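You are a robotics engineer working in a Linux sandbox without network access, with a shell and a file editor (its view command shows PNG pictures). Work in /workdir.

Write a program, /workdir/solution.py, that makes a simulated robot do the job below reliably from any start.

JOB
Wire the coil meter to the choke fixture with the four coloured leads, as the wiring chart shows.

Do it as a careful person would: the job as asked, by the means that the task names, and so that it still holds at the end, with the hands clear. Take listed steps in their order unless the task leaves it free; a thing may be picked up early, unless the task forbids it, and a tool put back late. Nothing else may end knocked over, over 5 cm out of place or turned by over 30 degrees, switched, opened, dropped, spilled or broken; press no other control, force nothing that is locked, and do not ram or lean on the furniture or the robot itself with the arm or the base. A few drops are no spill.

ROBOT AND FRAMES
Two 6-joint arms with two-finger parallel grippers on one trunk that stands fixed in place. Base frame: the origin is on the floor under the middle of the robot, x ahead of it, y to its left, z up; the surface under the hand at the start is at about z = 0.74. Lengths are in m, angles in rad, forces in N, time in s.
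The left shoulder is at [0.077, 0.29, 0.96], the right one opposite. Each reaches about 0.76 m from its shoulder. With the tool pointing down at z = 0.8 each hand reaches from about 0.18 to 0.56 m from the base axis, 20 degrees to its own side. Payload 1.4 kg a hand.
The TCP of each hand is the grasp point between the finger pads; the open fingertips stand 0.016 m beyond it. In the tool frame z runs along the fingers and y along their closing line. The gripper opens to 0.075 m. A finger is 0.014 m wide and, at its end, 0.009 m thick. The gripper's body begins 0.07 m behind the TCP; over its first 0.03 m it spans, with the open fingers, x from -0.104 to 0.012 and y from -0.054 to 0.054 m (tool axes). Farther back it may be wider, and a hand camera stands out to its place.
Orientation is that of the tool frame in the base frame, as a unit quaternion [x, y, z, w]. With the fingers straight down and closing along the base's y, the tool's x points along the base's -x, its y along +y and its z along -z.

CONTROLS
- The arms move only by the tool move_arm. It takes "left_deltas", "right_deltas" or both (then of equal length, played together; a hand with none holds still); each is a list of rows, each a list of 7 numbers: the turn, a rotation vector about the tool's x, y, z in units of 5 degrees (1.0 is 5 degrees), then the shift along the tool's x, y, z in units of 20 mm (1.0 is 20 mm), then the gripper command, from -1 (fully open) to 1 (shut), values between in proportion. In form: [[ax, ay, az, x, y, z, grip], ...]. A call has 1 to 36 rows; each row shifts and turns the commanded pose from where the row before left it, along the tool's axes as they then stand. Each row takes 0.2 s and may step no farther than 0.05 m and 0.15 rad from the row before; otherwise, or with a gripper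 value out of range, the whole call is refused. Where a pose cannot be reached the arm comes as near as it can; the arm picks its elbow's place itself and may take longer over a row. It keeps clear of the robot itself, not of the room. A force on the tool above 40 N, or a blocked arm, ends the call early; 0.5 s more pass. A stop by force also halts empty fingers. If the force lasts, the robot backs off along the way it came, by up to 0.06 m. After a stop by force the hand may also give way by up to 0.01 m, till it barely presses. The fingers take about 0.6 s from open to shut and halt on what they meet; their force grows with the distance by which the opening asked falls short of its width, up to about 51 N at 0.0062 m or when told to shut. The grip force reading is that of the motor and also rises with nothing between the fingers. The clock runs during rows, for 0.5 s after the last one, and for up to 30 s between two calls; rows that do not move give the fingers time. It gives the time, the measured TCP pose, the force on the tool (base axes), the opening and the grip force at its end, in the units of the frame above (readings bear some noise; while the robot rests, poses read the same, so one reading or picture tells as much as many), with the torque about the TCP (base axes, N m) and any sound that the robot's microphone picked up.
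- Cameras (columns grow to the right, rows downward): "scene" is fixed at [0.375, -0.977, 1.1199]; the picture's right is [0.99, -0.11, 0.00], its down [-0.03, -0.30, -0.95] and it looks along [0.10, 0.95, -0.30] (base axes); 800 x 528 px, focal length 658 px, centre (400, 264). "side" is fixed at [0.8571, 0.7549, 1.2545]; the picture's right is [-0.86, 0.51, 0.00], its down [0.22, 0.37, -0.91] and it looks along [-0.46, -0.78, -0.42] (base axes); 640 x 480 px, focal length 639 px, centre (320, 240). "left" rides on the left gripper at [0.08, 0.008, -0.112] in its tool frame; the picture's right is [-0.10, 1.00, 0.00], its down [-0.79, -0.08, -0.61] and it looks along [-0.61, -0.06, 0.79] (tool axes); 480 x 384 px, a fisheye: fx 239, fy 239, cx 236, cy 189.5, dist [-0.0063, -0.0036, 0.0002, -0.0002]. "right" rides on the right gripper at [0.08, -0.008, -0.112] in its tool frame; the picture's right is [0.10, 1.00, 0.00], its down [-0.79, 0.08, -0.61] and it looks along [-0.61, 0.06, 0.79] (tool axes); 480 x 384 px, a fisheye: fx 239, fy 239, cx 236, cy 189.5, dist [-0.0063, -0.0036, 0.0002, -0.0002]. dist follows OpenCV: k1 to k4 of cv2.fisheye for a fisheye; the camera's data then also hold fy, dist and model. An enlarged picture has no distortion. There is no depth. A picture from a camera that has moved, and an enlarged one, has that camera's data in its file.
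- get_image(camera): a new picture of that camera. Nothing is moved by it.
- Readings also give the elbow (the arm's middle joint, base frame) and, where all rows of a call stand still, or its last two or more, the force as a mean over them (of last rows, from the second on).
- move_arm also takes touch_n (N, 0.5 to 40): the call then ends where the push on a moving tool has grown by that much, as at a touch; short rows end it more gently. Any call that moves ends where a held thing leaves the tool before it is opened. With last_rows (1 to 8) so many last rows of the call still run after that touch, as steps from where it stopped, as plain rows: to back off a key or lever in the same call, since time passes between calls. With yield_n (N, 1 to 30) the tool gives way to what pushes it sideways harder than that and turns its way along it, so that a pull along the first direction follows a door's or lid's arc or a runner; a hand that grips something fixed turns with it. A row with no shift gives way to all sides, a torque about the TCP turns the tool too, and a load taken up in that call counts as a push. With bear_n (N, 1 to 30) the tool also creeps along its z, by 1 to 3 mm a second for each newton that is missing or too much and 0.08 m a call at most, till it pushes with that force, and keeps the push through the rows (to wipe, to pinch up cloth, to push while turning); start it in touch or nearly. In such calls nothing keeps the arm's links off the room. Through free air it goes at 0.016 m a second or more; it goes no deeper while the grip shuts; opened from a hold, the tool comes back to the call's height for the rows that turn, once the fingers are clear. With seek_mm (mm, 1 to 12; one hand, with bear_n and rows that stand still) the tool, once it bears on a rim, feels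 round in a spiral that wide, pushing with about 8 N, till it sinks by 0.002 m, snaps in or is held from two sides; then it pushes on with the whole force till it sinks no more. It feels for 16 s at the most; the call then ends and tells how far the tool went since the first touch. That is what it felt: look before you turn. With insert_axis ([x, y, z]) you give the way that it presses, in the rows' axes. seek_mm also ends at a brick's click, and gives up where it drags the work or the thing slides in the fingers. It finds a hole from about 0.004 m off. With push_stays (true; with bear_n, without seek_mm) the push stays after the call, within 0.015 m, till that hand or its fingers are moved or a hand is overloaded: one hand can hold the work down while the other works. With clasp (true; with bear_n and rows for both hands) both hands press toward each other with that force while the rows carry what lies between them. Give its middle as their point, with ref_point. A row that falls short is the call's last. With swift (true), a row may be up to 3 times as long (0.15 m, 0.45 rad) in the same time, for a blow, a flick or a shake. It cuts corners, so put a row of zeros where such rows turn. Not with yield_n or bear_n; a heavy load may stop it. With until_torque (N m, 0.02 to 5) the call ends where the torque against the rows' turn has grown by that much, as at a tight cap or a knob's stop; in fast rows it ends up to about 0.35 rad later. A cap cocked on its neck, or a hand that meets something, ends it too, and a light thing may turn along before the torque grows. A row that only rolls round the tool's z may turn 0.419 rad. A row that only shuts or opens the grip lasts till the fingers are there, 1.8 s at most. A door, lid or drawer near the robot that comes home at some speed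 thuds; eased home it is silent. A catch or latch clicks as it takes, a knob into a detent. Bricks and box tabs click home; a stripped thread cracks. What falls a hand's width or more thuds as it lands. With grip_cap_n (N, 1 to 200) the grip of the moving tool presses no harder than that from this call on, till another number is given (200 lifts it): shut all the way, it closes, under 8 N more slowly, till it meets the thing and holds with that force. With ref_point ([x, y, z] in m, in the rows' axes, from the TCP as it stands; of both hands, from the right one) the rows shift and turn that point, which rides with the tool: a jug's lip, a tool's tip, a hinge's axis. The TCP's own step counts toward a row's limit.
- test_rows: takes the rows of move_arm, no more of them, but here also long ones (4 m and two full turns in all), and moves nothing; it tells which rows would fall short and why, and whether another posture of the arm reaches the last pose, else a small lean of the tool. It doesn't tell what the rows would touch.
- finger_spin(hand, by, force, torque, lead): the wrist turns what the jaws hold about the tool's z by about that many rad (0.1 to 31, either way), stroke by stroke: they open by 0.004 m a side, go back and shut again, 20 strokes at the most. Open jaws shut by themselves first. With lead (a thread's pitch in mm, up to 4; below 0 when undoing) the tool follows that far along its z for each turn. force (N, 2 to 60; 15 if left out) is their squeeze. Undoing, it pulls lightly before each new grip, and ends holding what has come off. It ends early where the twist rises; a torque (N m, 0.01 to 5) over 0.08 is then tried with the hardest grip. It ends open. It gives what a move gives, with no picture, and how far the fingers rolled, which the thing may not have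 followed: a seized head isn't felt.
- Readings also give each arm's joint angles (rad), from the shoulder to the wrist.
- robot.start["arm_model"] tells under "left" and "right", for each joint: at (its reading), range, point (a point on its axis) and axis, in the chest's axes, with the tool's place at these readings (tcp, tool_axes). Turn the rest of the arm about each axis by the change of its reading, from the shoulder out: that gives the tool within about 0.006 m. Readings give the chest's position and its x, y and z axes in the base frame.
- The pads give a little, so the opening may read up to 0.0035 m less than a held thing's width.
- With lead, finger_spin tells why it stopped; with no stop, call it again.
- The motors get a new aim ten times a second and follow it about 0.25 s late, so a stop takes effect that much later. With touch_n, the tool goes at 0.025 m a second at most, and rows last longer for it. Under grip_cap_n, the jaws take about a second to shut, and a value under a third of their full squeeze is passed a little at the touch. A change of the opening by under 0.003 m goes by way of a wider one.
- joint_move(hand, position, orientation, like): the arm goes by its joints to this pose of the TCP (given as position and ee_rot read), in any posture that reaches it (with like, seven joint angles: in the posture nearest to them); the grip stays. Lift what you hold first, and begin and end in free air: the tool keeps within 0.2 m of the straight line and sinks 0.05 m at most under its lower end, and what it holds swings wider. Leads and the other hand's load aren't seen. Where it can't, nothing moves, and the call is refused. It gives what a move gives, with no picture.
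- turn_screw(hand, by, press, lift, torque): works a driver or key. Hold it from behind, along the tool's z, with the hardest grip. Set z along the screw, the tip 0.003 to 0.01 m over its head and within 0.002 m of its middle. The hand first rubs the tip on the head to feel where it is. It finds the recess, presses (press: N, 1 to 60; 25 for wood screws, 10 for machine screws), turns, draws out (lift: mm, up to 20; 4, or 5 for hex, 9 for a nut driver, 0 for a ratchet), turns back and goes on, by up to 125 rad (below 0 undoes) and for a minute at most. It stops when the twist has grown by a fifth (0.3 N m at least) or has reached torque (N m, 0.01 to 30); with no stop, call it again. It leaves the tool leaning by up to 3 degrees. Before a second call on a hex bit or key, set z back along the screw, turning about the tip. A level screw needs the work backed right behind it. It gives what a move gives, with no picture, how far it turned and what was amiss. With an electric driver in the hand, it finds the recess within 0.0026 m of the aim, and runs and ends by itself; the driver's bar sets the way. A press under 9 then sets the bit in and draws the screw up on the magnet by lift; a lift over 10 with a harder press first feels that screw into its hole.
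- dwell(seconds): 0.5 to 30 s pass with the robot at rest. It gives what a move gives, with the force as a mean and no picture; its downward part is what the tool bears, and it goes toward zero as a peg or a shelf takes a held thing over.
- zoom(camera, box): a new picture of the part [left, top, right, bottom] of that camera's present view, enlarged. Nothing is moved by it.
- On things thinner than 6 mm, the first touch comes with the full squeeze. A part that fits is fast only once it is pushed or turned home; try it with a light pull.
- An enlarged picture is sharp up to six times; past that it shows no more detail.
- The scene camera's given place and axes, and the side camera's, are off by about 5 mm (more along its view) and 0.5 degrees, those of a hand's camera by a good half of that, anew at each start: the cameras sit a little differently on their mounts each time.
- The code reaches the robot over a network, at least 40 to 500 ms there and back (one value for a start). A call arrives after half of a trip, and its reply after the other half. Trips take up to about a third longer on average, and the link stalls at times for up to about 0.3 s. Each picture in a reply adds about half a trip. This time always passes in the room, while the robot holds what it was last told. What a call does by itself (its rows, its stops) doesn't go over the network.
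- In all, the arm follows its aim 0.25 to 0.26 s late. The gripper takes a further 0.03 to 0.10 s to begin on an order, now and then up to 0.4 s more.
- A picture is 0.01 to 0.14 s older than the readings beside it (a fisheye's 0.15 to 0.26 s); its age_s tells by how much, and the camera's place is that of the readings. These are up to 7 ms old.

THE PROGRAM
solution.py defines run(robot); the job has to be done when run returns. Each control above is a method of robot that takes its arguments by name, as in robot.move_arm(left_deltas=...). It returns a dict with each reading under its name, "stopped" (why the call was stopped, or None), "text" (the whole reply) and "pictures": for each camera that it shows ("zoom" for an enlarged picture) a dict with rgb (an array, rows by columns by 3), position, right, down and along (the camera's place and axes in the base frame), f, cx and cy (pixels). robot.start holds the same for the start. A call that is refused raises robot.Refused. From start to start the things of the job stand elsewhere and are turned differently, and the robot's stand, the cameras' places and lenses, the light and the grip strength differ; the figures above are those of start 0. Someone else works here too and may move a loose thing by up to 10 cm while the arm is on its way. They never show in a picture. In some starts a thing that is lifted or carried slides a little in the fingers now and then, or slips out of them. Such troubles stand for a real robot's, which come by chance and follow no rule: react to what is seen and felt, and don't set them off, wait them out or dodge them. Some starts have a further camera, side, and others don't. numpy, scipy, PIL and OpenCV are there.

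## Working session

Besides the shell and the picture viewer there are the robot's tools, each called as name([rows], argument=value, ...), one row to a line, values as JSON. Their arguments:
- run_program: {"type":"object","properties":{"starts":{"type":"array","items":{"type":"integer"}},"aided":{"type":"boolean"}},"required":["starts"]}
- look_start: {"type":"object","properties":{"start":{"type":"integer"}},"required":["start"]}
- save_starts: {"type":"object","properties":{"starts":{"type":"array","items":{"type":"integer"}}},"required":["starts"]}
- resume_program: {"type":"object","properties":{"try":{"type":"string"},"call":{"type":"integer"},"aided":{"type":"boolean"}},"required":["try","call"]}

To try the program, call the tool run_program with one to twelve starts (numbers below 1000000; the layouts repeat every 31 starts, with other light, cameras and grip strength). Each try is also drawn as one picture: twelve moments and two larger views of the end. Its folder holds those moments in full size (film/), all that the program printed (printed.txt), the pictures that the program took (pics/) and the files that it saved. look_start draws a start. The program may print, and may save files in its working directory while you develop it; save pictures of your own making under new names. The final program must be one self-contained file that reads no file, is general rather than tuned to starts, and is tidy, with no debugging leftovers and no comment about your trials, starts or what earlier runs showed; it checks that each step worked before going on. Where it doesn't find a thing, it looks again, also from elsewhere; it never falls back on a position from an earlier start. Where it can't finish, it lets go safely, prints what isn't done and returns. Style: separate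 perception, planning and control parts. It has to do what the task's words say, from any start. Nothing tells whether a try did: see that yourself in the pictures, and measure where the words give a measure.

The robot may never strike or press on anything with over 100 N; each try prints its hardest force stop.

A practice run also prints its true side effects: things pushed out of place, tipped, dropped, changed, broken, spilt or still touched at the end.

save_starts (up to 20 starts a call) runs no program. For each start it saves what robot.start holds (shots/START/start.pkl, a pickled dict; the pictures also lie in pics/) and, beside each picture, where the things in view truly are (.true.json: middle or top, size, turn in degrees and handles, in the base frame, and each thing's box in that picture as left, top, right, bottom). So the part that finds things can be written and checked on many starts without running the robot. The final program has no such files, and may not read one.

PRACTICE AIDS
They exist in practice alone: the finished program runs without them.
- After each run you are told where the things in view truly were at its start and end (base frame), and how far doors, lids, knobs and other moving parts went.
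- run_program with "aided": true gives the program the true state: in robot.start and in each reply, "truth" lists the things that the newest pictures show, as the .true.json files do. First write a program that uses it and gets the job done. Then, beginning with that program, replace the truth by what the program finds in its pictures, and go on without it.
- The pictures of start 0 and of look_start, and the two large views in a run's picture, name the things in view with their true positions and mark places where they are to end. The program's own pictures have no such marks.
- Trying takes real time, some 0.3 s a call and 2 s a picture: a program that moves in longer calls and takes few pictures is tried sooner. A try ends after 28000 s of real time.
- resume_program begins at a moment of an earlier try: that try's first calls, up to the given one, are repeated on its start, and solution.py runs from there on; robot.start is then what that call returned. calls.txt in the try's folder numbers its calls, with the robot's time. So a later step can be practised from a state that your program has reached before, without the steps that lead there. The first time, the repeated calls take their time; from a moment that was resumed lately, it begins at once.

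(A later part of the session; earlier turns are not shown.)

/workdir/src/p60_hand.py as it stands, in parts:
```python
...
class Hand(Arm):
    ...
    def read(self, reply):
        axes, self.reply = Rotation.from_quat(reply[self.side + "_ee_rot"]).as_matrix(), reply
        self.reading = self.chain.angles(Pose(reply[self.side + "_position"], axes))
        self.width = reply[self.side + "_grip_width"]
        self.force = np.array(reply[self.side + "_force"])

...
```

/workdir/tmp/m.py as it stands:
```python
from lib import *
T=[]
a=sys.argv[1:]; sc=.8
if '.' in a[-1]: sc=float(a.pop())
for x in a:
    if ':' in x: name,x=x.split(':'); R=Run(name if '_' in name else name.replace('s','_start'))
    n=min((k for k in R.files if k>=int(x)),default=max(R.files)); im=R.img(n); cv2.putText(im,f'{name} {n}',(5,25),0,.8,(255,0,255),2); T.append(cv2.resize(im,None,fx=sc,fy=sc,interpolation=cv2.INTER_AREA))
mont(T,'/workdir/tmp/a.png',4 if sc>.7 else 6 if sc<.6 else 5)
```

```bash
cd /workdir/tmp; cat > dr.py <<'E'
import sys,re
for r in sys.argv[1:]:
    print('==',r); L=open(f'/workdir/runs/{r}/log.txt').read().split('\n'); out=[]
    for l in L:
        w=l.split()
        if len(w)<3: continue
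        if w[2] in('DRAW','PICK','SNAG','HOLD','BOX','caught'):
            if out: print('   ',' | '.join(out)); out=[]
            print(l[:150])
        elif w[2]=='TUG':
            n=[float(x) for x in re.findall(r'-?\d+\.?\d*',l.split('TUG')[1])]
            out.append(f'z{n[3]:.2f} F{n[6]:.0f}'+(' LOST' if n[7]<8 else ''))
        elif w[2]=='HELPER':
            n=[float(x) for x in re.findall(r'-?\d+\.?\d*',l.split('HELPER')[1])]
            out[-1]+=f' h{(n[0]**2+n[1]**2+n[2]**2)**.5:.0f}'
        elif w[2]=='play' and "['" in l: print(l[:400])
    if out: print('   ',' | '.join(out))
E
python dr.py 023_start{1,14,20,24,4,18,5,3}
```

```text
== 023_start1
#24 36s caught {'blue': array([0.576, 0.172, 0.74 ])}
#28 43s DRAW blue [0.576 0.172 0.740]
#28 43s PICK blue left [0.433 0.249 0.745] (0.419 False 0.000) False ([0.337 0.433 0.746] -165.0) (([0.429 0.255 0.746] -120.0 90) ([0.408 0.216 0.746
#40 62s HOLD right [0.423 -0.032 0.804] [0.421 -0.032 0.802] [1.1 0.2 9.4]
    z0.80 F0 h0 | z0.83 F-0 h0 | z0.87 F-1 h0 | z0.91 F-1 h0 | z0.97 F-1 h0 | z1.02 F-2 h0 | z1.08 F2 h0 | z1.12 F-5 h0 | z1.15 F-6 h1 | z1.19 F-8 h1 | z1.23 F-13 h2 | z1.23 F-5 h2 | z1.23 F-6 h2 | z1.23 F-8 h3 | z1.21 F-2 h3 | z1.17 F-1 h3 | z1.12 F0 h3 | z1.07 F-1 h3 | z1.02 F-2 h3 | z0.97 F0 h3 | z0.92 F0 h3 | z0.87 F-1 h3 | z0.82 F1 h3 | z0.78 F-0 h3 | z0.77 F2 h3
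#93 149s BOX ((coil meter (0.413 0.084 0.794) -47.0))
#95 152s BOX ((choke fixture (0.429 -0.162 0.771) -96.0))
== 023_start14
#24 46s caught {'blue': array([0.46 , 0.208, 0.74 ]), 'red': array([ 0.504, -0.204,  0.74 ])}
#27 49s DRAW red [0.504 -0.204 0.740]
#27 49s PICK red right [0.308 -0.263 0.746] (0.419 False 0.000) False ([0.353 -0.484 0.746] -165.0) (([0.283 -0.219 0.746] -72.0 90) ([0.296 -0.261 0.
#34 61s DRAW red [0.504 -0.204 0.740]
#34 61s PICK red right [0.308 -0.263 0.746] (0.209 False 0.000) False ([0.353 -0.484 0.746] -165.0) (([0.283 -0.219 0.746] -72.0 90) ([0.296 -0.261 0.
#47 86s HOLD left [0.487 -0.017 0.790] [0.487 -0.014 0.789] [-1.1 -0.1 8.8]
    z0.79 F-1 h0 | z0.83 F-0 h0 | z0.86 F-0 h0 | z0.89 F-1 h0 | z0.94 F-5 h0 | z0.99 F-7 h0 | z1.05 F-7 h0 | z1.10 F-7 h0 | z1.15 F-9 h1 | z1.21 F-9 h0 | z1.26 F-14 h0 | z1.30 F3 h0 | z1.29 F2 h0 | z1.26 F1 h0 | z1.21 F1 h0 | z1.17 F0 h0 | z1.10 F0 h0 | z1.05 F0 h0 | z0.99 F-0 h0 | z0.94 F-0 h0 | z0.88 F0 h0 | z0.83 F1 h0 | z0.78 F-0 h0 | z0.76 F0 h0
#82 157s DRAW blue [0.460 0.208 0.740]
#82 157s PICK blue left [0.383 0.262 0.747] (0.419 False 0.000) False ([0.353 0.446 0.746] 165.0) (([0.373 0.265 0.746] -123.0 90) ([0.349 0.227 0.746
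#94 180s HOLD right [0.438 0.025 0.804] [0.436 0.023 0.803] [-0.1 0.6 9.2]
    z0.81 F-3 h0 | z0.85 F-2 h0 | z0.90 F-6 h0 | z0.96 F-6 h0 | z1.01 F-8 h0 | z1.07 F-5 h0 | z1.12 F-9 h0 | z1.17 F-9 h0 | z1.22 F-15 h0 | z1.26 F-8 h1 | z1.25 F-3 h1 | z1.23 F-5 h1 | z1.21 F1 h0 | z1.16 F0 h0 | z1.10 F-3 h0 | z1.05 F1 h0 | z1.00 F-1 h0 | z0.93 F-0 h0 | z0.88 F0 h0 | z0.83 F0 h0 | z0.78 F-0 h0 | z0.77 F0 h0
#143 277s BOX ((coil meter (0.488 0.115 0.794) -90.0))
#145 281s BOX ((choke fixture (0.535 -0.106 0.771) -91.0))
== 023_start20
#24 44s caught {'blue': array([0.584, 0.168, 0.74 ]), 'red': array([ 0.468, -0.268,  0.74 ])}
#27 47s DRAW red [0.468 -0.268 0.740]
#27 47s PICK red right [0.326 -0.377 0.745] (0.419 False 0.000) False ([0.352 -0.538 0.746] -165.0) (([0.285 -0.339 0.746] -52.0 90) ([0.313 -0.374 0.
#39 70s HOLD left [0.374 -0.070 0.790] [0.372 -0.068 0.789] [-0.4 -0.2 9.2]
    z0.79 F-1 h0 | z0.83 F-0 h0 | z0.86 F0 h0 | z0.90 F-1 h0 | z0.96 F-0 h0 | z1.01 F-2 h0 | z1.05 F-7 h1 | z1.10 F-6 h2 | z1.16 F-3 h2 | z1.20 F-8 h3 | z1.26 F-8 h4 | z1.26 F-3 h4 | z1.25 F-4 h4 | z1.24 F-1 h4 | z1.19 F1 h4 | z1.14 F-1 h4 | z1.09 F-0 h4 | z1.04 F-2 h4 | z0.98 F0 h4 | z0.93 F-1 h4 | z0.88 F-0 h4 | z0.83 F-0 h4 | z0.78 F-1 h4 | z0.77 F0 h4
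#76 141s DRAW blue [0.584 0.168 0.740]
#76 141s PICK blue left [0.334 0.232 0.746] (0.419 False 0.000) False ([0.337 0.422 0.746] -165.0) (([0.326 0.228 0.746] -103.0 90) ([0.316 0.185 0.74
#88 164s HOLD right [0.441 -0.019 0.804] [0.439 -0.020 0.803] [-0.2 -0.2 9.2]
    z0.79 F-1 h0 | z0.82 F0 h0 | z0.85 F0 h0 | z0.87 F0 h0 | z0.90 F-1 h0 | z0.95 F-1 h0 | z1.01 F-4 h0 | z1.05 F-8 h0 | z1.09 F-4 h0 | z1.12 F-8 h0 | z1.16 F-11 h0 | z1.21 F-0
#100 186s SNAG 3.0 [0.482 0.183 1.205]
#114 216s DRAW blue [0.584 0.168 0.740]
#133 253s BOX ((coil meter (0.437 0.083 0.794) -61.0))
#135 256s BOX ((choke fixture (0.361 -0.182 0.772) -126.0))
== 023_start24
#24 44s caught {'blue': array([0.48 , 0.228, 0.74 ]), 'red': array([ 0.46, -0.08,  0.74]), 'green': array([ 0.504, -0.116,  0.74 ])}
#28 48s DRAW green [0.504 -0.116 0.740]
#28 48s PICK green right [0.346 -0.215 0.744] (0.419 False 0.000) False ([0.360 -0.400 0.746] 180.0) (([0.325 -0.180 0.746] -56.0 90) ([0.350 -0.216 0
#40 70s HOLD left [0.498 0.074 0.790] [0.496 0.074 0.789] [0.5 -0.9 10.2]
    z0.79 F-0 h0 | z0.83 F-0 h0 | z0.86 F-1 h0 | z0.90 F-1 h0 | z0.94 F-7 h0 | z1.00 F-3 h0 | z1.06 F-6 h0 | z1.10 F-8 h0 | z1.14 F-8 h7 | z1.17 F-13 h12 | z1.24 F-12 h13 | z1.23 F-14 h36
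#52 91s SNAG 72.2 [0.404 -0.195 1.229]
#66 118s DRAW green [0.504 -0.116 0.740]
#66 118s PICK green right [0.343 -0.215 0.745] (0.209 False 0.000) False ([0.360 -0.400 0.746] 180.0) (([0.273 -0.048 0.746] 68.0 90) ([0.346 -0.213 0
#78 140s HOLD left [0.454 0.002 0.790] [0.452 0.003 0.789] [-0.8 -0.3 8.4]
    z0.79 F-1 h0 | z0.83 F0 h0 | z0.86 F1 h0 | z0.90 F-1 h0 | z0.96 F-0 h0 | z1.01 F-1 h0 | z1.07 F-3 h0 | z1.10 F-7 h0 | z1.15 F-7 h0 | z1.24 F1 h0 | z1.30 F-2 h0 | z1.30 F3 h0 | z1.29 F-4 h0 | z1.25 F-0 h0 | z1.20 F3 h0 | z1.15 F-1 h0 | z1.09 F-0 h0 | z1.04 F-2 h0 | z0.98 F0 h0 | z0.94 F0 h0 | z0.88 F0 h0 | z0.83 F0 h0 | z0.78 F-1 h0 | z0.76 F-0 h0
#114 212s DRAW blue [0.480 0.228 0.740]
#114 212s PICK blue left [0.349 0.352 0.746] (0.419 False 0.000) False ([0.330 0.500 0.746] 180.0) (([0.349 0.353 0.746] -104.0 90) ([0.338 0.311 0.74
#128 238s HOLD right [0.477 0.120 0.804] [0.477 0.121 0.800] [0.5 0.5 9.6]
    z0.79 F-1 h0 | z0.83 F-0 h0 | z0.86 F1 h0 | z0.90 F-0 h0 | z0.96 F0 h0 | z1.01 F-1 h0 | z1.07 F-1 h0 | z1.13 F-2 h0 | z1.19 F-1 h0 | z1.25 F-1 h0 | z1.30 F-1 h0 | z1.30 F-0 h0 | z1.29 F-1 h0 | z1.24 F1 h0 | z1.19 F1 h0 | z1.14 F-1 h0 | z1.08 F-1 h0 | z1.03 F-1 h0 | z0.97 F0 h0 | z0.93 F-0 h0 | z0.87 F-0 h0 | z0.82 F1 h0 | z0.78 F-0 h0 | z0.76 F-0 h0
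#164 306s DRAW red [0.460 -0.080 0.740]
#164 306s PICK red right [0.351 -0.074 0.745] (0.419 False 0.000) False ([0.360 -0.340 0.746] 180.0) (([0.330 -0.043 0.746] -98.0 90) ([0.350 -0.072 0
#176 327s HOLD left [0.456 -0.002 0.790] [0.456 -0.001 0.789] [0.8 -0.8 6.0]
    z0.76 F-1
#177 328s SNAG 1.691 [0.345 -0.079 0.756]
#234 398s DRAW red [0.460 -0.080 0.740]
#234 398s PICK red right [0.352 -0.084 0.745] (0.419 False 0.000) False ([0.360 -0.340 0.746] 180.0) (([0.330 -0.043 0.746] -99.0 90) ([0.350 -0.072 0
    z0.76 F-0
#247 420s SNAG 1.718 [0.347 -0.074 0.756]
#258 438s DRAW red [0.460 -0.080 0.740]
#258 438s PICK red right [0.350 -0.072 0.745] (0.419 False 0.000) False ([0.360 -0.340 0.746] 180.0) (([0.331 -0.040 0.746] -101.0 90) ([0.350 -0.070 
    z0.76 F0
#268 454s SNAG 1.695 [0.343 -0.074 0.756]
#279 471s DRAW red [0.460 -0.080 0.740]
#279 471s PICK red right [0.350 -0.072 0.745] (0.419 False 0.000) False ([0.360 -0.340 0.746] 180.0) (([0.331 -0.039 0.746] -101.0 90) ([0.350 -0.070 
    z0.76 F3
#289 486s SNAG 1.692 [0.344 -0.075 0.756]
#323 546s BOX ((coil meter (0.538 0.215 0.794) -90.0))
#326 552s BOX ((choke fixture (0.489 -0.093 0.772) -105.0))
== 023_start4
#24 42s caught {'red': array([ 0.528, -0.3  ,  0.74 ])}
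#27 45s DRAW red [0.528 -0.300 0.740]
#27 45s PICK red right [0.341 -0.373 0.745] (0.419 False 0.000) False ([0.356 -0.447 0.746] 180.0) (([0.328 -0.325 0.746] -67.0 90) ([0.346 -0.366 0.7
#41 70s HOLD left [0.489 -0.074 0.790] [0.489 -0.074 0.789] [-0.9 0.6 6.4]
    z0.80 F-0 h0 | z0.83 F0 h0 | z0.85 F-0 h0 | z0.89 F-0 h0 | z0.94 F-2 h0 | z1.00 F-1 h0 | z1.03 F-7 h0 | z1.08 F-9 h1 | z1.14 F-8 h1 | z1.20 F-1 h2 | z1.23 F-8 h2 | z1.25 F-9 h2 | z1.25 F-7 h2 | z1.24 F-9 h2 | z1.22 F1 h2 | z1.19 F3 h2 | z1.14 F2 h2 | z1.08 F0 h2 | z1.03 F-1 h2 | z0.97 F-0 h2 | z0.92 F0 h2 | z0.87 F0 h2 | z0.82 F1 h2 | z0.78 F-0 h2 | z0.76 F-2 h2
#93 164s BOX ((coil meter (0.537 0.065 0.794) -90.0))
#95 167s BOX ((choke fixture (0.472 -0.174 0.772) -136.0))
== 023_start18
#24 45s caught {'blue': array([0.588, 0.184, 0.74 ])}
#28 52s DRAW blue [0.588 0.184 0.740]
#28 52s PICK blue left [0.446 0.272 0.746] (0.419 False 0.000) False ([0.347 0.443 0.746] 180.0) (([0.433 0.277 0.746] -120.0 90) ([0.411 0.240 0.746]
#40 75s HOLD right [0.438 -0.027 0.804] [0.438 -0.027 0.802] [0.3 -0.1 8.7]
    z0.79 F0 h0 | z0.84 F0 h0 | z0.87 F-1 h0 | z0.91 F-1 h0 | z0.97 F-3 h0 | z1.02 F-1 h0 | z1.08 F2 h0 | z1.12 F-3 h0 | z1.20 F1 h8 | z1.24 F0 h8 | z1.30 F-0 h8 | z1.30 F0 h8 | z1.29 F2 h8 | z1.29 F1 h8 | z1.24 F1 h8 | z1.19 F-0 h8 | z1.14 F1 h8 | z1.09 F0 h8 | z1.03 F-1 h8 | z0.98 F-1 h8 | z0.93 F-0 h8 | z0.87 F0 h8 | z0.82 F0 h8 | z0.78 F-1 h8 | z0.76 F0 h8
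#94 179s BOX ((coil meter (0.461 0.067 0.794) -75.0))
#96 182s BOX ((choke fixture (0.471 -0.163 0.771) -103.0))
== 023_start5
#24 43s caught {'red': array([ 0.556, -0.22 ,  0.74 ])}
#27 46s DRAW red [0.556 -0.220 0.740]
#27 46s PICK red right [0.341 -0.272 0.746] (0.419 False 0.000) False ([0.367 -0.495 0.746] -165.0) (([0.331 -0.233 0.746] -90.0 90) ([0.331 -0.277 0.
#39 69s HOLD left [0.456 -0.012 0.790] [0.457 -0.010 0.788] [0.0 -0.8 8.4]
    z0.79 F-1 h0 | z0.83 F0 h0 | z0.85 F-1 h0 | z0.88 F-0 h0 | z0.92 F-1 h0 | z0.98 F-0 h0 | z1.04 F-0 h0 | z1.08 F-4 h0 | z1.13 F-7 h0 | z1.17 F-6 h0 | z1.23 F-6 h0 | z1.26 F-5 h1 | z1.25 F-3 h0 | z1.25 F-6 h0 | z1.23 F-1 h0 | z1.21 F0 h0 | z1.15 F0 h0 | z1.10 F0 h0 | z1.04 F-1 h0 | z0.99 F0 h1 | z0.94 F0 h0 | z0.88 F1 h0 | z0.83 F1 h0 | z0.78 F-0 h0 | z0.76 F1 h0
#91 164s BOX ((coil meter (0.537 0.115 0.794) -90.0))
#93 167s BOX ((choke fixture (0.447 -0.127 0.772) -129.0))
== 023_start3
#24 42s caught {'blue': array([0.564, 0.208, 0.74 ])}
#31 54s DRAW blue [0.564 0.208 0.740]
#31 54s PICK blue left [0.444 0.303 0.745] (0.419 False 0.000) False ([0.350 0.379 0.746] 180.0) (([0.435 0.301 0.746] -127.0 90) ([0.408 0.266 0.746]
#43 76s HOLD right [0.486 0.028 0.804] [0.484 0.027 0.802] [-0.3 1.1 9.1]
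    z0.80 F-0 h0 | z0.84 F-1 h0 | z0.87 F-1 h0 | z0.90 F-6 h0 | z0.95 F-9 h0 | z1.01 F-9 h0 | z1.07 F-6 h0 | z1.12 F-9 h0 | z1.16 F-7 h0 | z1.21 F-6 h0 | z1.30 F0 h0 | z1.30 F0 h0 | z1.29 F1 h0 | z1.25 F0 h0 | z1.20 F1 h0 | z1.15 F1 h0 | z1.09 F-0 h0 | z1.04 F-2 h0 | z0.99 F0 h0 | z0.93 F1 h0 | z0.88 F-0 h0 | z0.82 F1 h0 | z0.79 F-0 h0 | z0.77 F1 h0
#92 169s BOX ((coil meter (0.538 0.115 0.794) -90.0))
#94 172s BOX ((choke fixture (0.513 -0.108 0.771) -85.0))
```

```bash
cd /workdir/tmp; W=330 ./lg.sh 023_start14 27 34 "."; W=330 ./lg.sh 023_start24 170 200 " (play|SNAG|HOLD|go_to_see) "; W=330 ./lg.sh 023_start20 98 102 "."; cat lg.sh; grep -c . ../runs/023_start24/calls.txt; sed -n 175,180p ../runs/023_start24/calls.txt
```

```text
#27 49s sight red 1 72 [-2.0 -0.1 -0.8 -162.8 3.8 0.0] [1.3 0.3 0.8 0.8 -3.1 -0.0]
#27 49s sight red 1 70 [-0.9 0.3 0.8 -161.6 4.8 0.0] [0.2 0.0 0.1 0.1 -3.9 -0.0]
#27 49s DRAW red [0.504 -0.204 0.740]
#27 49s PICK red right [0.308 -0.263 0.746] (0.419 False 0) False ([0.353 -0.484 0.746] -165.0) [0.283 -0.219 0.746] -72.0 90) ([0.296 -0.261 0.746] -72.0 90))
#28 54s play right 10 [0.299 -0.266 0.795] strain 3.8 F (-0.900 1.500 1.400) w 0.030 
#29 54s sight red 1 66 [-1.9 -0.7 0.4 0.4 0.5 0.0] [0.767 -0.210 0.782 -0.161 -0.562 0]
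#29 54s take False 1.664 1.512 39.1 3.8 [0.307 -0.264 0.745] 8.1 [0.283 -0.219 0.746] -72.0 90) ([0.296 -0.261 0.746] -72.0 90))
#30 56s play right 4 [0.300 -0.267 0.784] strain 12.4 F (-0.900 -0.900 1.500) w 0.030 (right hand out of reach, approached as far as the arm can: row 2 (row 2: the arm would meet the robot's body; short by 0.006 m and 0.017 rad))
#31 58s play right 4 [0.299 -0.268 0.810] strain 3.9 F (0.600 -0.200 -1.100) w 0.030 
#31 58s go_to_see right [0.307 -0.264 0.745] [0.304 -0.264 0.843]
#32 61s play right 10 [0.307 -0.262 0.846] strain 4.4 F (0.400 -1 0.200) w 0.030 
#33 61s sight red 0.986 71 [-3.4 0.3 -1.1 -161.7 0.6 0.0] [2.5 -0.4 1.3 -0.1 -0.6 0.0]
#33 61s sight red 0.986 71 [-3.9 -0.4 -2.3 -161.8 0.9 0.0] [3.3 0.3 1.7 0.1 -0.9 -0.0]
#33 61s noticed red [0.294 -0.222 0.746] -161.8) ([0.308 -0.263 0.746] -161.8))
#33 61s sight yellow 0.641 41 [0.7 -1.1 -2.3 105.3 1.6 0.0] [0.7 0.1 1.1 0.0 -1.5 0.0]
#33 61s sight green 1 74 [-5.2 -4.0 0.4 -151.3 0.0 0.0] [4.1 3.2 1.4 0.0 -0.0 -0.0]
#33 61s sight green 1 74 [-6.0 -2.9 -2.3 -151.4 0.2 0.0] [5.0 2.7 1.8 0.1 -0.2 -0.0]
#33 61s noticed green [0.346 -0.377 0.745] -151.3) ([0.325 -0.338 0.745] -151.3))
#34 61s sight red 1 70 [-1.0 0.0 0.5 -160.9 5.0 0.0] [0.3 -0.1 0.2 -0.6 -4.0 0.0]
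#34 61s sight red 1 72 [-1.6 -0.1 -0.9 -162.1 3.9 0.0] [1.1 0.1 0.7 0.2 -3.2 -0.0]
#34 61s DRAW red [0.504 -0.204 0.740]
#34 61s PICK red right [0.308 -0.263 0.746] (0.209 False 0) False ([0.353 -0.484 0.746] -165.0) [0.283 -0.219 0.746] -72.0 90) ([0.296 -0.261 0.746] -72.0 90))
#171 316s play right 2 [0.344 -0.078 0.756] strain 2.2 F (-0.600 0.400 -0.100) w 0.011 
#172 321s play left 20 [0.455 0.001 0.874] strain 4.3 F (-0.400 0.400 1.500) w 0.026 
#174 323s play left 6 [0.457 -0.001 0.806] strain 1.958 F (0.800 -0.200 0.600) w 0 
#175 325s play left 5 [0.457 -0.002 0.790] strain 2.3 F (0.600 0 3.6) w 0 
#176 327s play left 10 [0.456 -0.001 0.789] strain 45.1 F (0.800 -0.800 6.0) w 0 (left hand out of reach, approached as far as the arm can: row 5 (row 5: the arm would meet the other arm; short by 0.005 m and 0.017 rad))
#176 327s HOLD left [0.456 -0.002 0.790] [0.456 -0.001 0.789] [0.8 -0.8 6.0]
#177 328s play right 4 [0.345 -0.079 0.756] strain 50.7 F (-0.200 1 -0.600) w 0.011 (right hand out of reach, approached as far as the arm can: row 1 (row 1: the arm would meet the other arm; short by 0.013 m and 0.0 rad))
#177 328s SNAG 1.691 [0.345 -0.079 0.756]
#178 329s play right 7 [0.345 -0.079 0.756] strain 0 F (-0.600 0.600 0.200) w 0.011 (right hand out of reach, approached as far as the arm can: row 1 (row 1: the arm would meet the other arm; short by 0.008 m and 0.0 rad))
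#179 331s play left 5 [0.438 0.011 0.797] strain 38.5 F (-1.500 1.600 -0.300) w 0 
#180 332s play right 1 [0.345 -0.078 0.756] strain 1.603 F (-0.500 -0.600 0.300) w 0.026 
#181 333s play right 4 [0.345 -0.078 0.783] strain 2.5 F (0.900 0.600 -0.100) w 0.026 
#181 333s go_to_see right [0.457 -0.093 0.774] [0.390 -0.110 0.913]
#182 334s play left 22 [0.441 0.015 0.828] strain 771.8 F (1 0 -0.300) w 0.074 (left hand out of reach, approached as far as the arm can: row 2 (row 2: the arm would meet the other arm; short by 0.009 m and 0.0 rad))
#183 336s play left 21 [0.441 0.015 0.828] strain 772.0 F (-0.200 0.800 -1.300) w 0.074 (left hand out of reach, approached as far as the arm can: row 1 (row 1: the arm would meet the other arm; short by 0.013 m and 0.0 rad))
#184 337s play right 7 [0.349 -0.094 0.810] strain 109.6 F (-1 -0.300 -1.600) w 0.026 (right hand out of reach, approached as far as the arm can: row 3 (row 3: the arm would meet the other arm; short by 0.029 m and 0.017 rad))
#185 338s play right 6 [0.349 -0.094 0.811] strain 108.5 F (-1.700 -1.600 -0.800) w 0.026 (right hand out of reach, approached as far as the arm can: row 1 (row 1: the arm would meet the other arm; short by 0.012 m and 0.017 rad))
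#185 338s go_to_see right (0.450 0 0.774) [0.384 -0.022 0.913]
#186 339s play right 7 [0.349 -0.094 0.811] strain 132.9 F (-2.0 -1.600 -0.800) w 0.026 (right hand out of reach, approached as far as the arm can: row 1 (row 1: the arm would meet the other arm; short by 0.011 m and 0.017 rad))
#187 340s play right 7 [0.349 -0.094 0.811] strain 132.8 F (-0.900 -1.500 -1.100) w 0.026 (right hand out of reach, approached as far as the arm can: row 1 (row 1: the arm would meet the other arm; short by 0.011 m and 0.017 rad))
#187 340s go_to_see right (0.450 0.200 0.774) [0.367 0.159 0.898]
#188 341s play right 13 [0.349 -0.094 0.811] strain 292.5 F (-1.300 -0.700 -1.700) w 0.026 (right hand out of reach, approached as far as the arm can: row 1 (row 1: the arm would meet the other arm; short by 0.013 m and 0.0 rad))
#189 342s play right 13 [0.349 -0.094 0.811] strain 292.4 F (-1.400 -1.300 -0.900) w 0.026 (right hand out of reach, approached as far as the arm can: row 1 (row 1: the arm would meet the other arm; short by 0.012 m and 0.0 rad))
#189 342s go_to_see right (0.450 -0.200 0.774) [0.381 -0.209 0.913]
#190 344s play right 7 [0.394 -0.201 0.921] strain 16.9 F (1.200 0 0.600) w 0.026 
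#191 345s play right 4 [0.380 -0.210 0.912] strain 1.706 F (-1 0.300 0.500) w 0.026 
#192 345s go_to_see right [0.345 -0.079 0.740] [0.342 -0.080 0.839]
#193 348s play right 7 [0.352 -0.103 0.853] strain 28.4 F (-0.300 0.400 0.100) w 0.026 (right hand out of reach, approached as far as the arm can: row 5 (row 5: the arm would meet the other arm; short by 0.017 m and 0.035 rad))
#194 349s play right 4 [0.352 -0.103 0.853] strain 28.4 F (-0.700 -1.300 1.500) w 0.026 (right hand out of reach, approached as far as the arm can: row 1 (row 1: the arm would meet the other arm; short by 0.007 m and 0.017 rad))
#194 349s go_to_see left [0.345 -0.079 0.740] [0.342 -0.077 0.839]
#195 350s play right 17 [0.352 -0.103 0.854] strain 540.0 F (-0.700 -1.600 -0.200) w 0.026 (right hand out of reach, approached as far as the arm can: row 1 (row 1: the arm would meet the other arm; short by 0.01 m and 0.0 rad))
#196 351s play right 17 [0.352 -0.103 0.854] strain 540.0 F (-0.900 -0.700 -1.300) w 0.026 (right hand out of reach, approached as far as the arm can: row 1 (row 1: the arm would meet the other arm; short by 0.013 m and 0.0 rad))
#197 352s play left 7 [0.441 0.013 0.830] strain 136.0 F (-0.200 0.300 -1.100) w 0.074 (left hand out of reach, approached as far as the arm can: row 1 (row 1: the arm would meet the other arm; short by 0.011 m and 0.017 rad))
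#198 353s play left 7 [0.441 0.013 0.830] strain 136.0 F (-0.400 0.400 -0.600) w 0.074 (left hand out of reach, approached as far as the arm can: row 1 (row 1: the arm would meet the other arm; short by 0.011 m and 0.017 rad))
#198 353s go_to_see right [0.331 -0.046 0.745] [0.328 -0.048 0.844]
#199 354s play left 21 [0.440 0.014 0.850] strain 768.4 F (4.5 -1.800 -2.7) w 0.074 (left hand out of reach, approached as far as the arm can: row 2 (row 2: the arm would meet the other arm; short by 0.015 m and 0.0 rad))
#200 355s play left 20 [0.440 0.014 0.850] strain 768.3 F (1.700 -0.200 -1.900) w 0.074 (left hand out of reach, approached as far as the arm can: row 1 (row 1: the arm would meet the other arm; short by 0.014 m and 0.0 rad))
#98 182s play left 6 [0.501 0.182 1.124] strain 64.3 F (2.1 -1.100 -8.1) w 0.011 
#98 182s TUG 64.3 [0.501 0.182 1.124] [2.1 -1.1 -8.1] 11.4
#98 182s HELPER [-0.302 -0.292 -0.002] [1.0 -0.6 10.7]
#99 184s play left 5 [0.498 0.178 1.164] strain 82.6 F (1.900 -2.1 -10.8) w 0.011 
#99 184s TUG 82.6 [0.498 0.178 1.164] [1.9 -2.1 -10.8] 11.4
#99 184s HELPER [-0.398 -0.291 0.076] [-1.1 0.9 9.6]
#100 186s play left 5 [0.482 0.183 1.205] strain 100.0 F (-0.300 -0.900 -0.500) w 0.011 (stops so far: 1 stopped in row 5 (left hand): the arm was blocked; the commanded pose is now the measured one)
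#100 186s TUG 3.0 [0.482 0.183 1.205] [-0.300 -0.900 -0.500] 11.4
#100 186s SNAG 3.0 [0.482 0.183 1.205]
#101 194s play left 40 [0.473 0.205 0.851] strain 178.7 F (3.0 -1.100 10.3) w 0.011 (stops so far: 1)
#102 196s play left 40 [0.470 0.206 0.846] strain 174.6 F (-5.0 1.100 20.5) w 0.011 (stops so far: 1)
#!/bin/bash
# lg.sh RUN from to [pattern]
awk -v a=$2 -v b=$3 '{n=substr($1,2)+0} n>=a && n<=b' /workdir/runs/$1/log.txt | grep -E "${4:- (PICK|stand|DONE|watcher|no|home|take|Moved|SNAG|CHECK) }" | sed 's/((\[/[/; s/\.000//g' | cut -c1-${W:-200}
328
175 325.0 s move_arm
176 326.8 s move_arm
177 327.9 s move_arm
178 328.8 s move_arm
179 330.6 s move_arm
180 331.7 s move_arm
```

```bash
cd /workdir/tmp; python m.py 023s14:26 29 31 33 023s24:163 170 173 182 023s14:80 130 135 140 0.8
```

```text
(no output)
```

View /workdir/tmp/a.png

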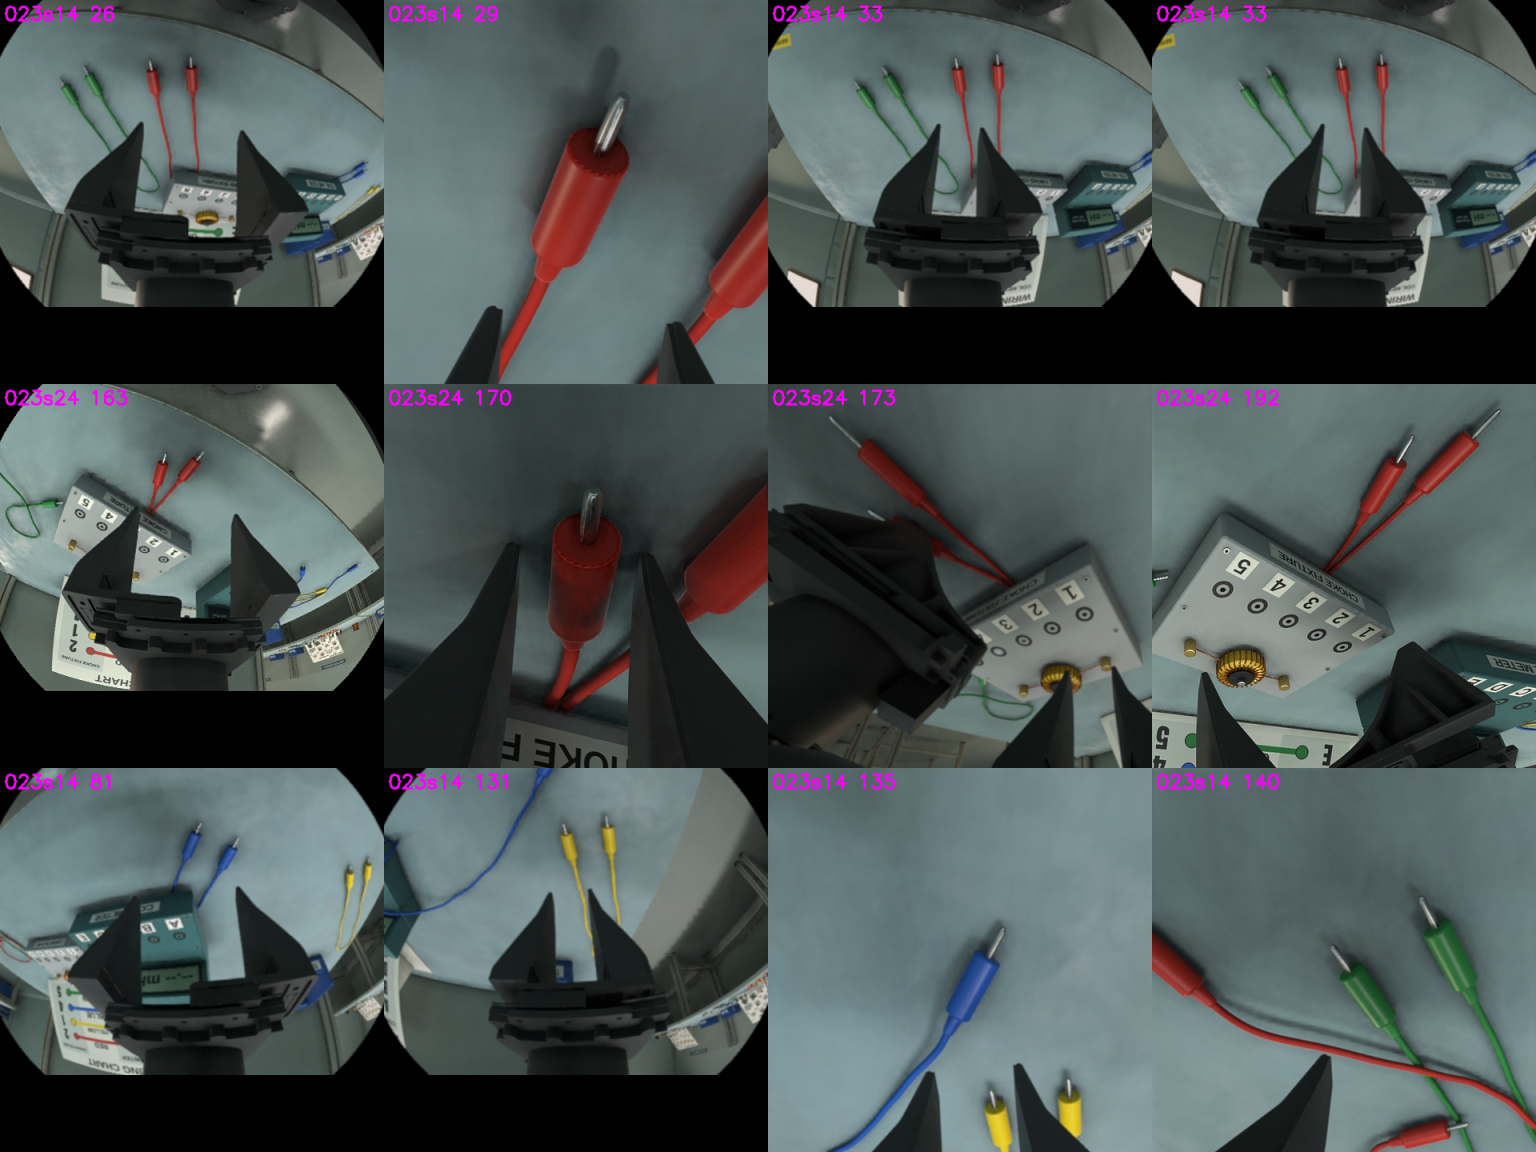

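```bash
cd /workdir/tmp; grep -n "stopped in" ../runs/023_start14/log.txt | cut -c1-400; n=$(grep "stopped in" ../runs/023_start14/log.txt | head -1 | cut -d' ' -f1 | tr -d '#'); W=200 ./lg.sh 023_start14 $((n-10)) $((n+4)) " (play|go_to_see) "; cat ../src/p05_chain.py
```

```text
276:#119 228s play left 1 [0.348 0.449 0.758] strain 2.7 F (-0.900 -0.500 1.400) w 0.026 (stops so far: 1, the hardest at 40 N stopped in row 1 (left hand): the force on the tool passed its limit at 40 N (the readings are from after the stop); the commanded pose is now the measured one)
#109 210s play left 5 [0.452 0.409 1.102] strain 0.826 F (-3.0 -1.100 -2.6) w 0.012 
#110 212s play left 5 [0.476 0.420 1.047] strain 2.4 F (0.800 0.400 1.200) w 0.012 
#111 213s play left 5 [0.495 0.428 0.996] strain 3.4 F (-3.0 -0.400 -1.100) w 0.012 
#112 215s play left 5 [0.481 0.428 0.934] strain 2.6 F (1.800 0.300 -0.200) w 0.012 
#113 217s play left 5 [0.461 0.428 0.880] strain 3.8 F (0.900 0.300 0.200) w 0.012 
#114 219s play left 5 [0.444 0.427 0.829] strain 1.622 F (-2.0 -0.100 0.100) w 0.012 
#115 221s play left 5 [0.405 0.432 0.782] strain 1.962 F (1.500 0.400 -0.400) w 0.012 
#116 223s play left 5 [0.352 0.448 0.767] strain 4.9 F (1.600 -0.200 0.300) w 0.012 
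#117 225s play left 4 [0.350 0.450 0.761] strain 6.7 F (-1.400 0.200 7.0) w 0.012 
#118 227s play right 7 [0.436 0.019 0.839] strain 5.1 F (0.300 -0.100 -0.100) w 0 
#119 228s play left 1 [0.348 0.449 0.758] strain 2.7 F (-0.900 -0.500 1.400) w 0.026 (stops so far: 1, the hardest at 40 N stopped in row 1 (left hand): the force on the tool passed its limit at 40 N 
#120 230s play left 4 [0.347 0.449 0.786] strain 2.5 F (0.400 -1.100 -1.600) w 0.026 (stops so far: 1, the hardest at 40 N)
#120 230s go_to_see left [0.462 0.114 0.788] [0.394 0.129 0.927]
#121 235s play right 21 [0.223 -0.499 0.995] strain 6.3 F (0.100 0.500 -1.100) w 0.075 (stops so far: 1, the hardest at 40 N)
#122 239s play left 15 [0.396 0.133 0.927] strain 4.8 F (-1 0.600 -0.500) w 0.026 (stops so far: 1, the hardest at 40 N)
#123 239s go_to_see right [0.350 -0.484 0.740] [0.346 -0.483 0.839]


# ======================================================================
# Geometry: the arm's joints
# ======================================================================

class Chain:
    """Kinematics of one arm: a swivel, three parallel hinges and two crossing wrist axes."""

    SQUARE = np.array([0, 0, np.pi / 2, 0, np.pi / 2, 0])

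    def __init__(self, model, chest):
        used = [i for i, (low, high) in enumerate(model["range"]) if high > low]
        self.limits = np.array(model["range"], float)[used]
        self.zero = np.array(model["at"], float)[used]
        self.points = chest.apply(np.array(model["point"], float)[used])
        self.axes = unit(np.array(model["axis"], float)[used]) @ chest.R.T
        self.tool = chest @ Pose(model["tcp"], nearest_rotation(np.array(model["tool_axes"]).T))
        self.tool, self.points, self.axes = self.links(self.SQUARE)
        self.zero = self.SQUARE
        self.points[:, 1] = self.points[0, 1]
        self.axes = np.round(self.axes)
        self.crossing = np.array([self.points[4, 0], self.points[0, 1], self.points[5, 2]])

    def links(self, q):
        """The tool's pose, and a point on each joint's axis with that axis."""
        moved, points, axes = Pose(np.zeros(3)), [], []
        for point, axis, angle in zip(self.points, self.axes, q - self.zero):
            points.append(moved.apply(point))
            axes.append(moved.R @ axis)
            moved = moved.turned(rotation(axes[-1] * angle), points[-1])
        return moved @ self.tool, np.array(points), np.array(axes)

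    def pose(self, q):
        return self.links(q)[0]

    def jacobian(self, q, point):
        """How a point on the tool shifts, and how the tool turns, with each joint."""
        _, points, axes = self.links(q)
        return np.vstack([np.cross(axes, point - points).T, axes.T])

    def angles(self, pose):
        """Joint angles for a pose, elbow up; out of reach the elbow comes out straight."""
        def planar(v):
            return complex(v[2], v[0])

        swivel, shoulder, elbow, wrist = self.points[:4]
        turn = pose.R @ self.tool.R.T
        crossing = pose.p + turn @ (self.crossing - self.tool.p)
        q1 = heading(crossing - swivel) * self.axes[0, 2]
        undo = rotation(-q1 * self.axes[0])
        hinge, sideways, roll = self.axes[3:]
        pointing, across = undo @ turn @ roll, (undo @ turn).T @ hinge
        q5 = np.arcsin(np.clip(pointing @ np.cross(sideways, roll), -1, 1))
        q6 = np.arctan2(np.cross(across, hinge) @ roll, across @ hinge)
        pitch = np.angle(planar(pointing) / planar(roll))
        reach = (planar(undo @ (crossing - swivel) + swivel - shoulder)
                 - np.exp(1j * pitch) * planar(self.crossing - wrist))
        upper, fore = planar(elbow - shoulder), planar(wrist - elbow)
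        cosine = (abs(reach) ** 2 - abs(upper) ** 2 - abs(fore) ** 2) / (2 * abs(upper * fore))
        q3 = np.arccos(np.clip(cosine, -1, 1)) - np.angle(fore / upper)
        q2 = np.angle(reach / (upper + np.exp(1j * q3) * fore))
        return self.zero + [q1, q2, q3, wrap(pitch - q2 - q3), q5, q6]
```

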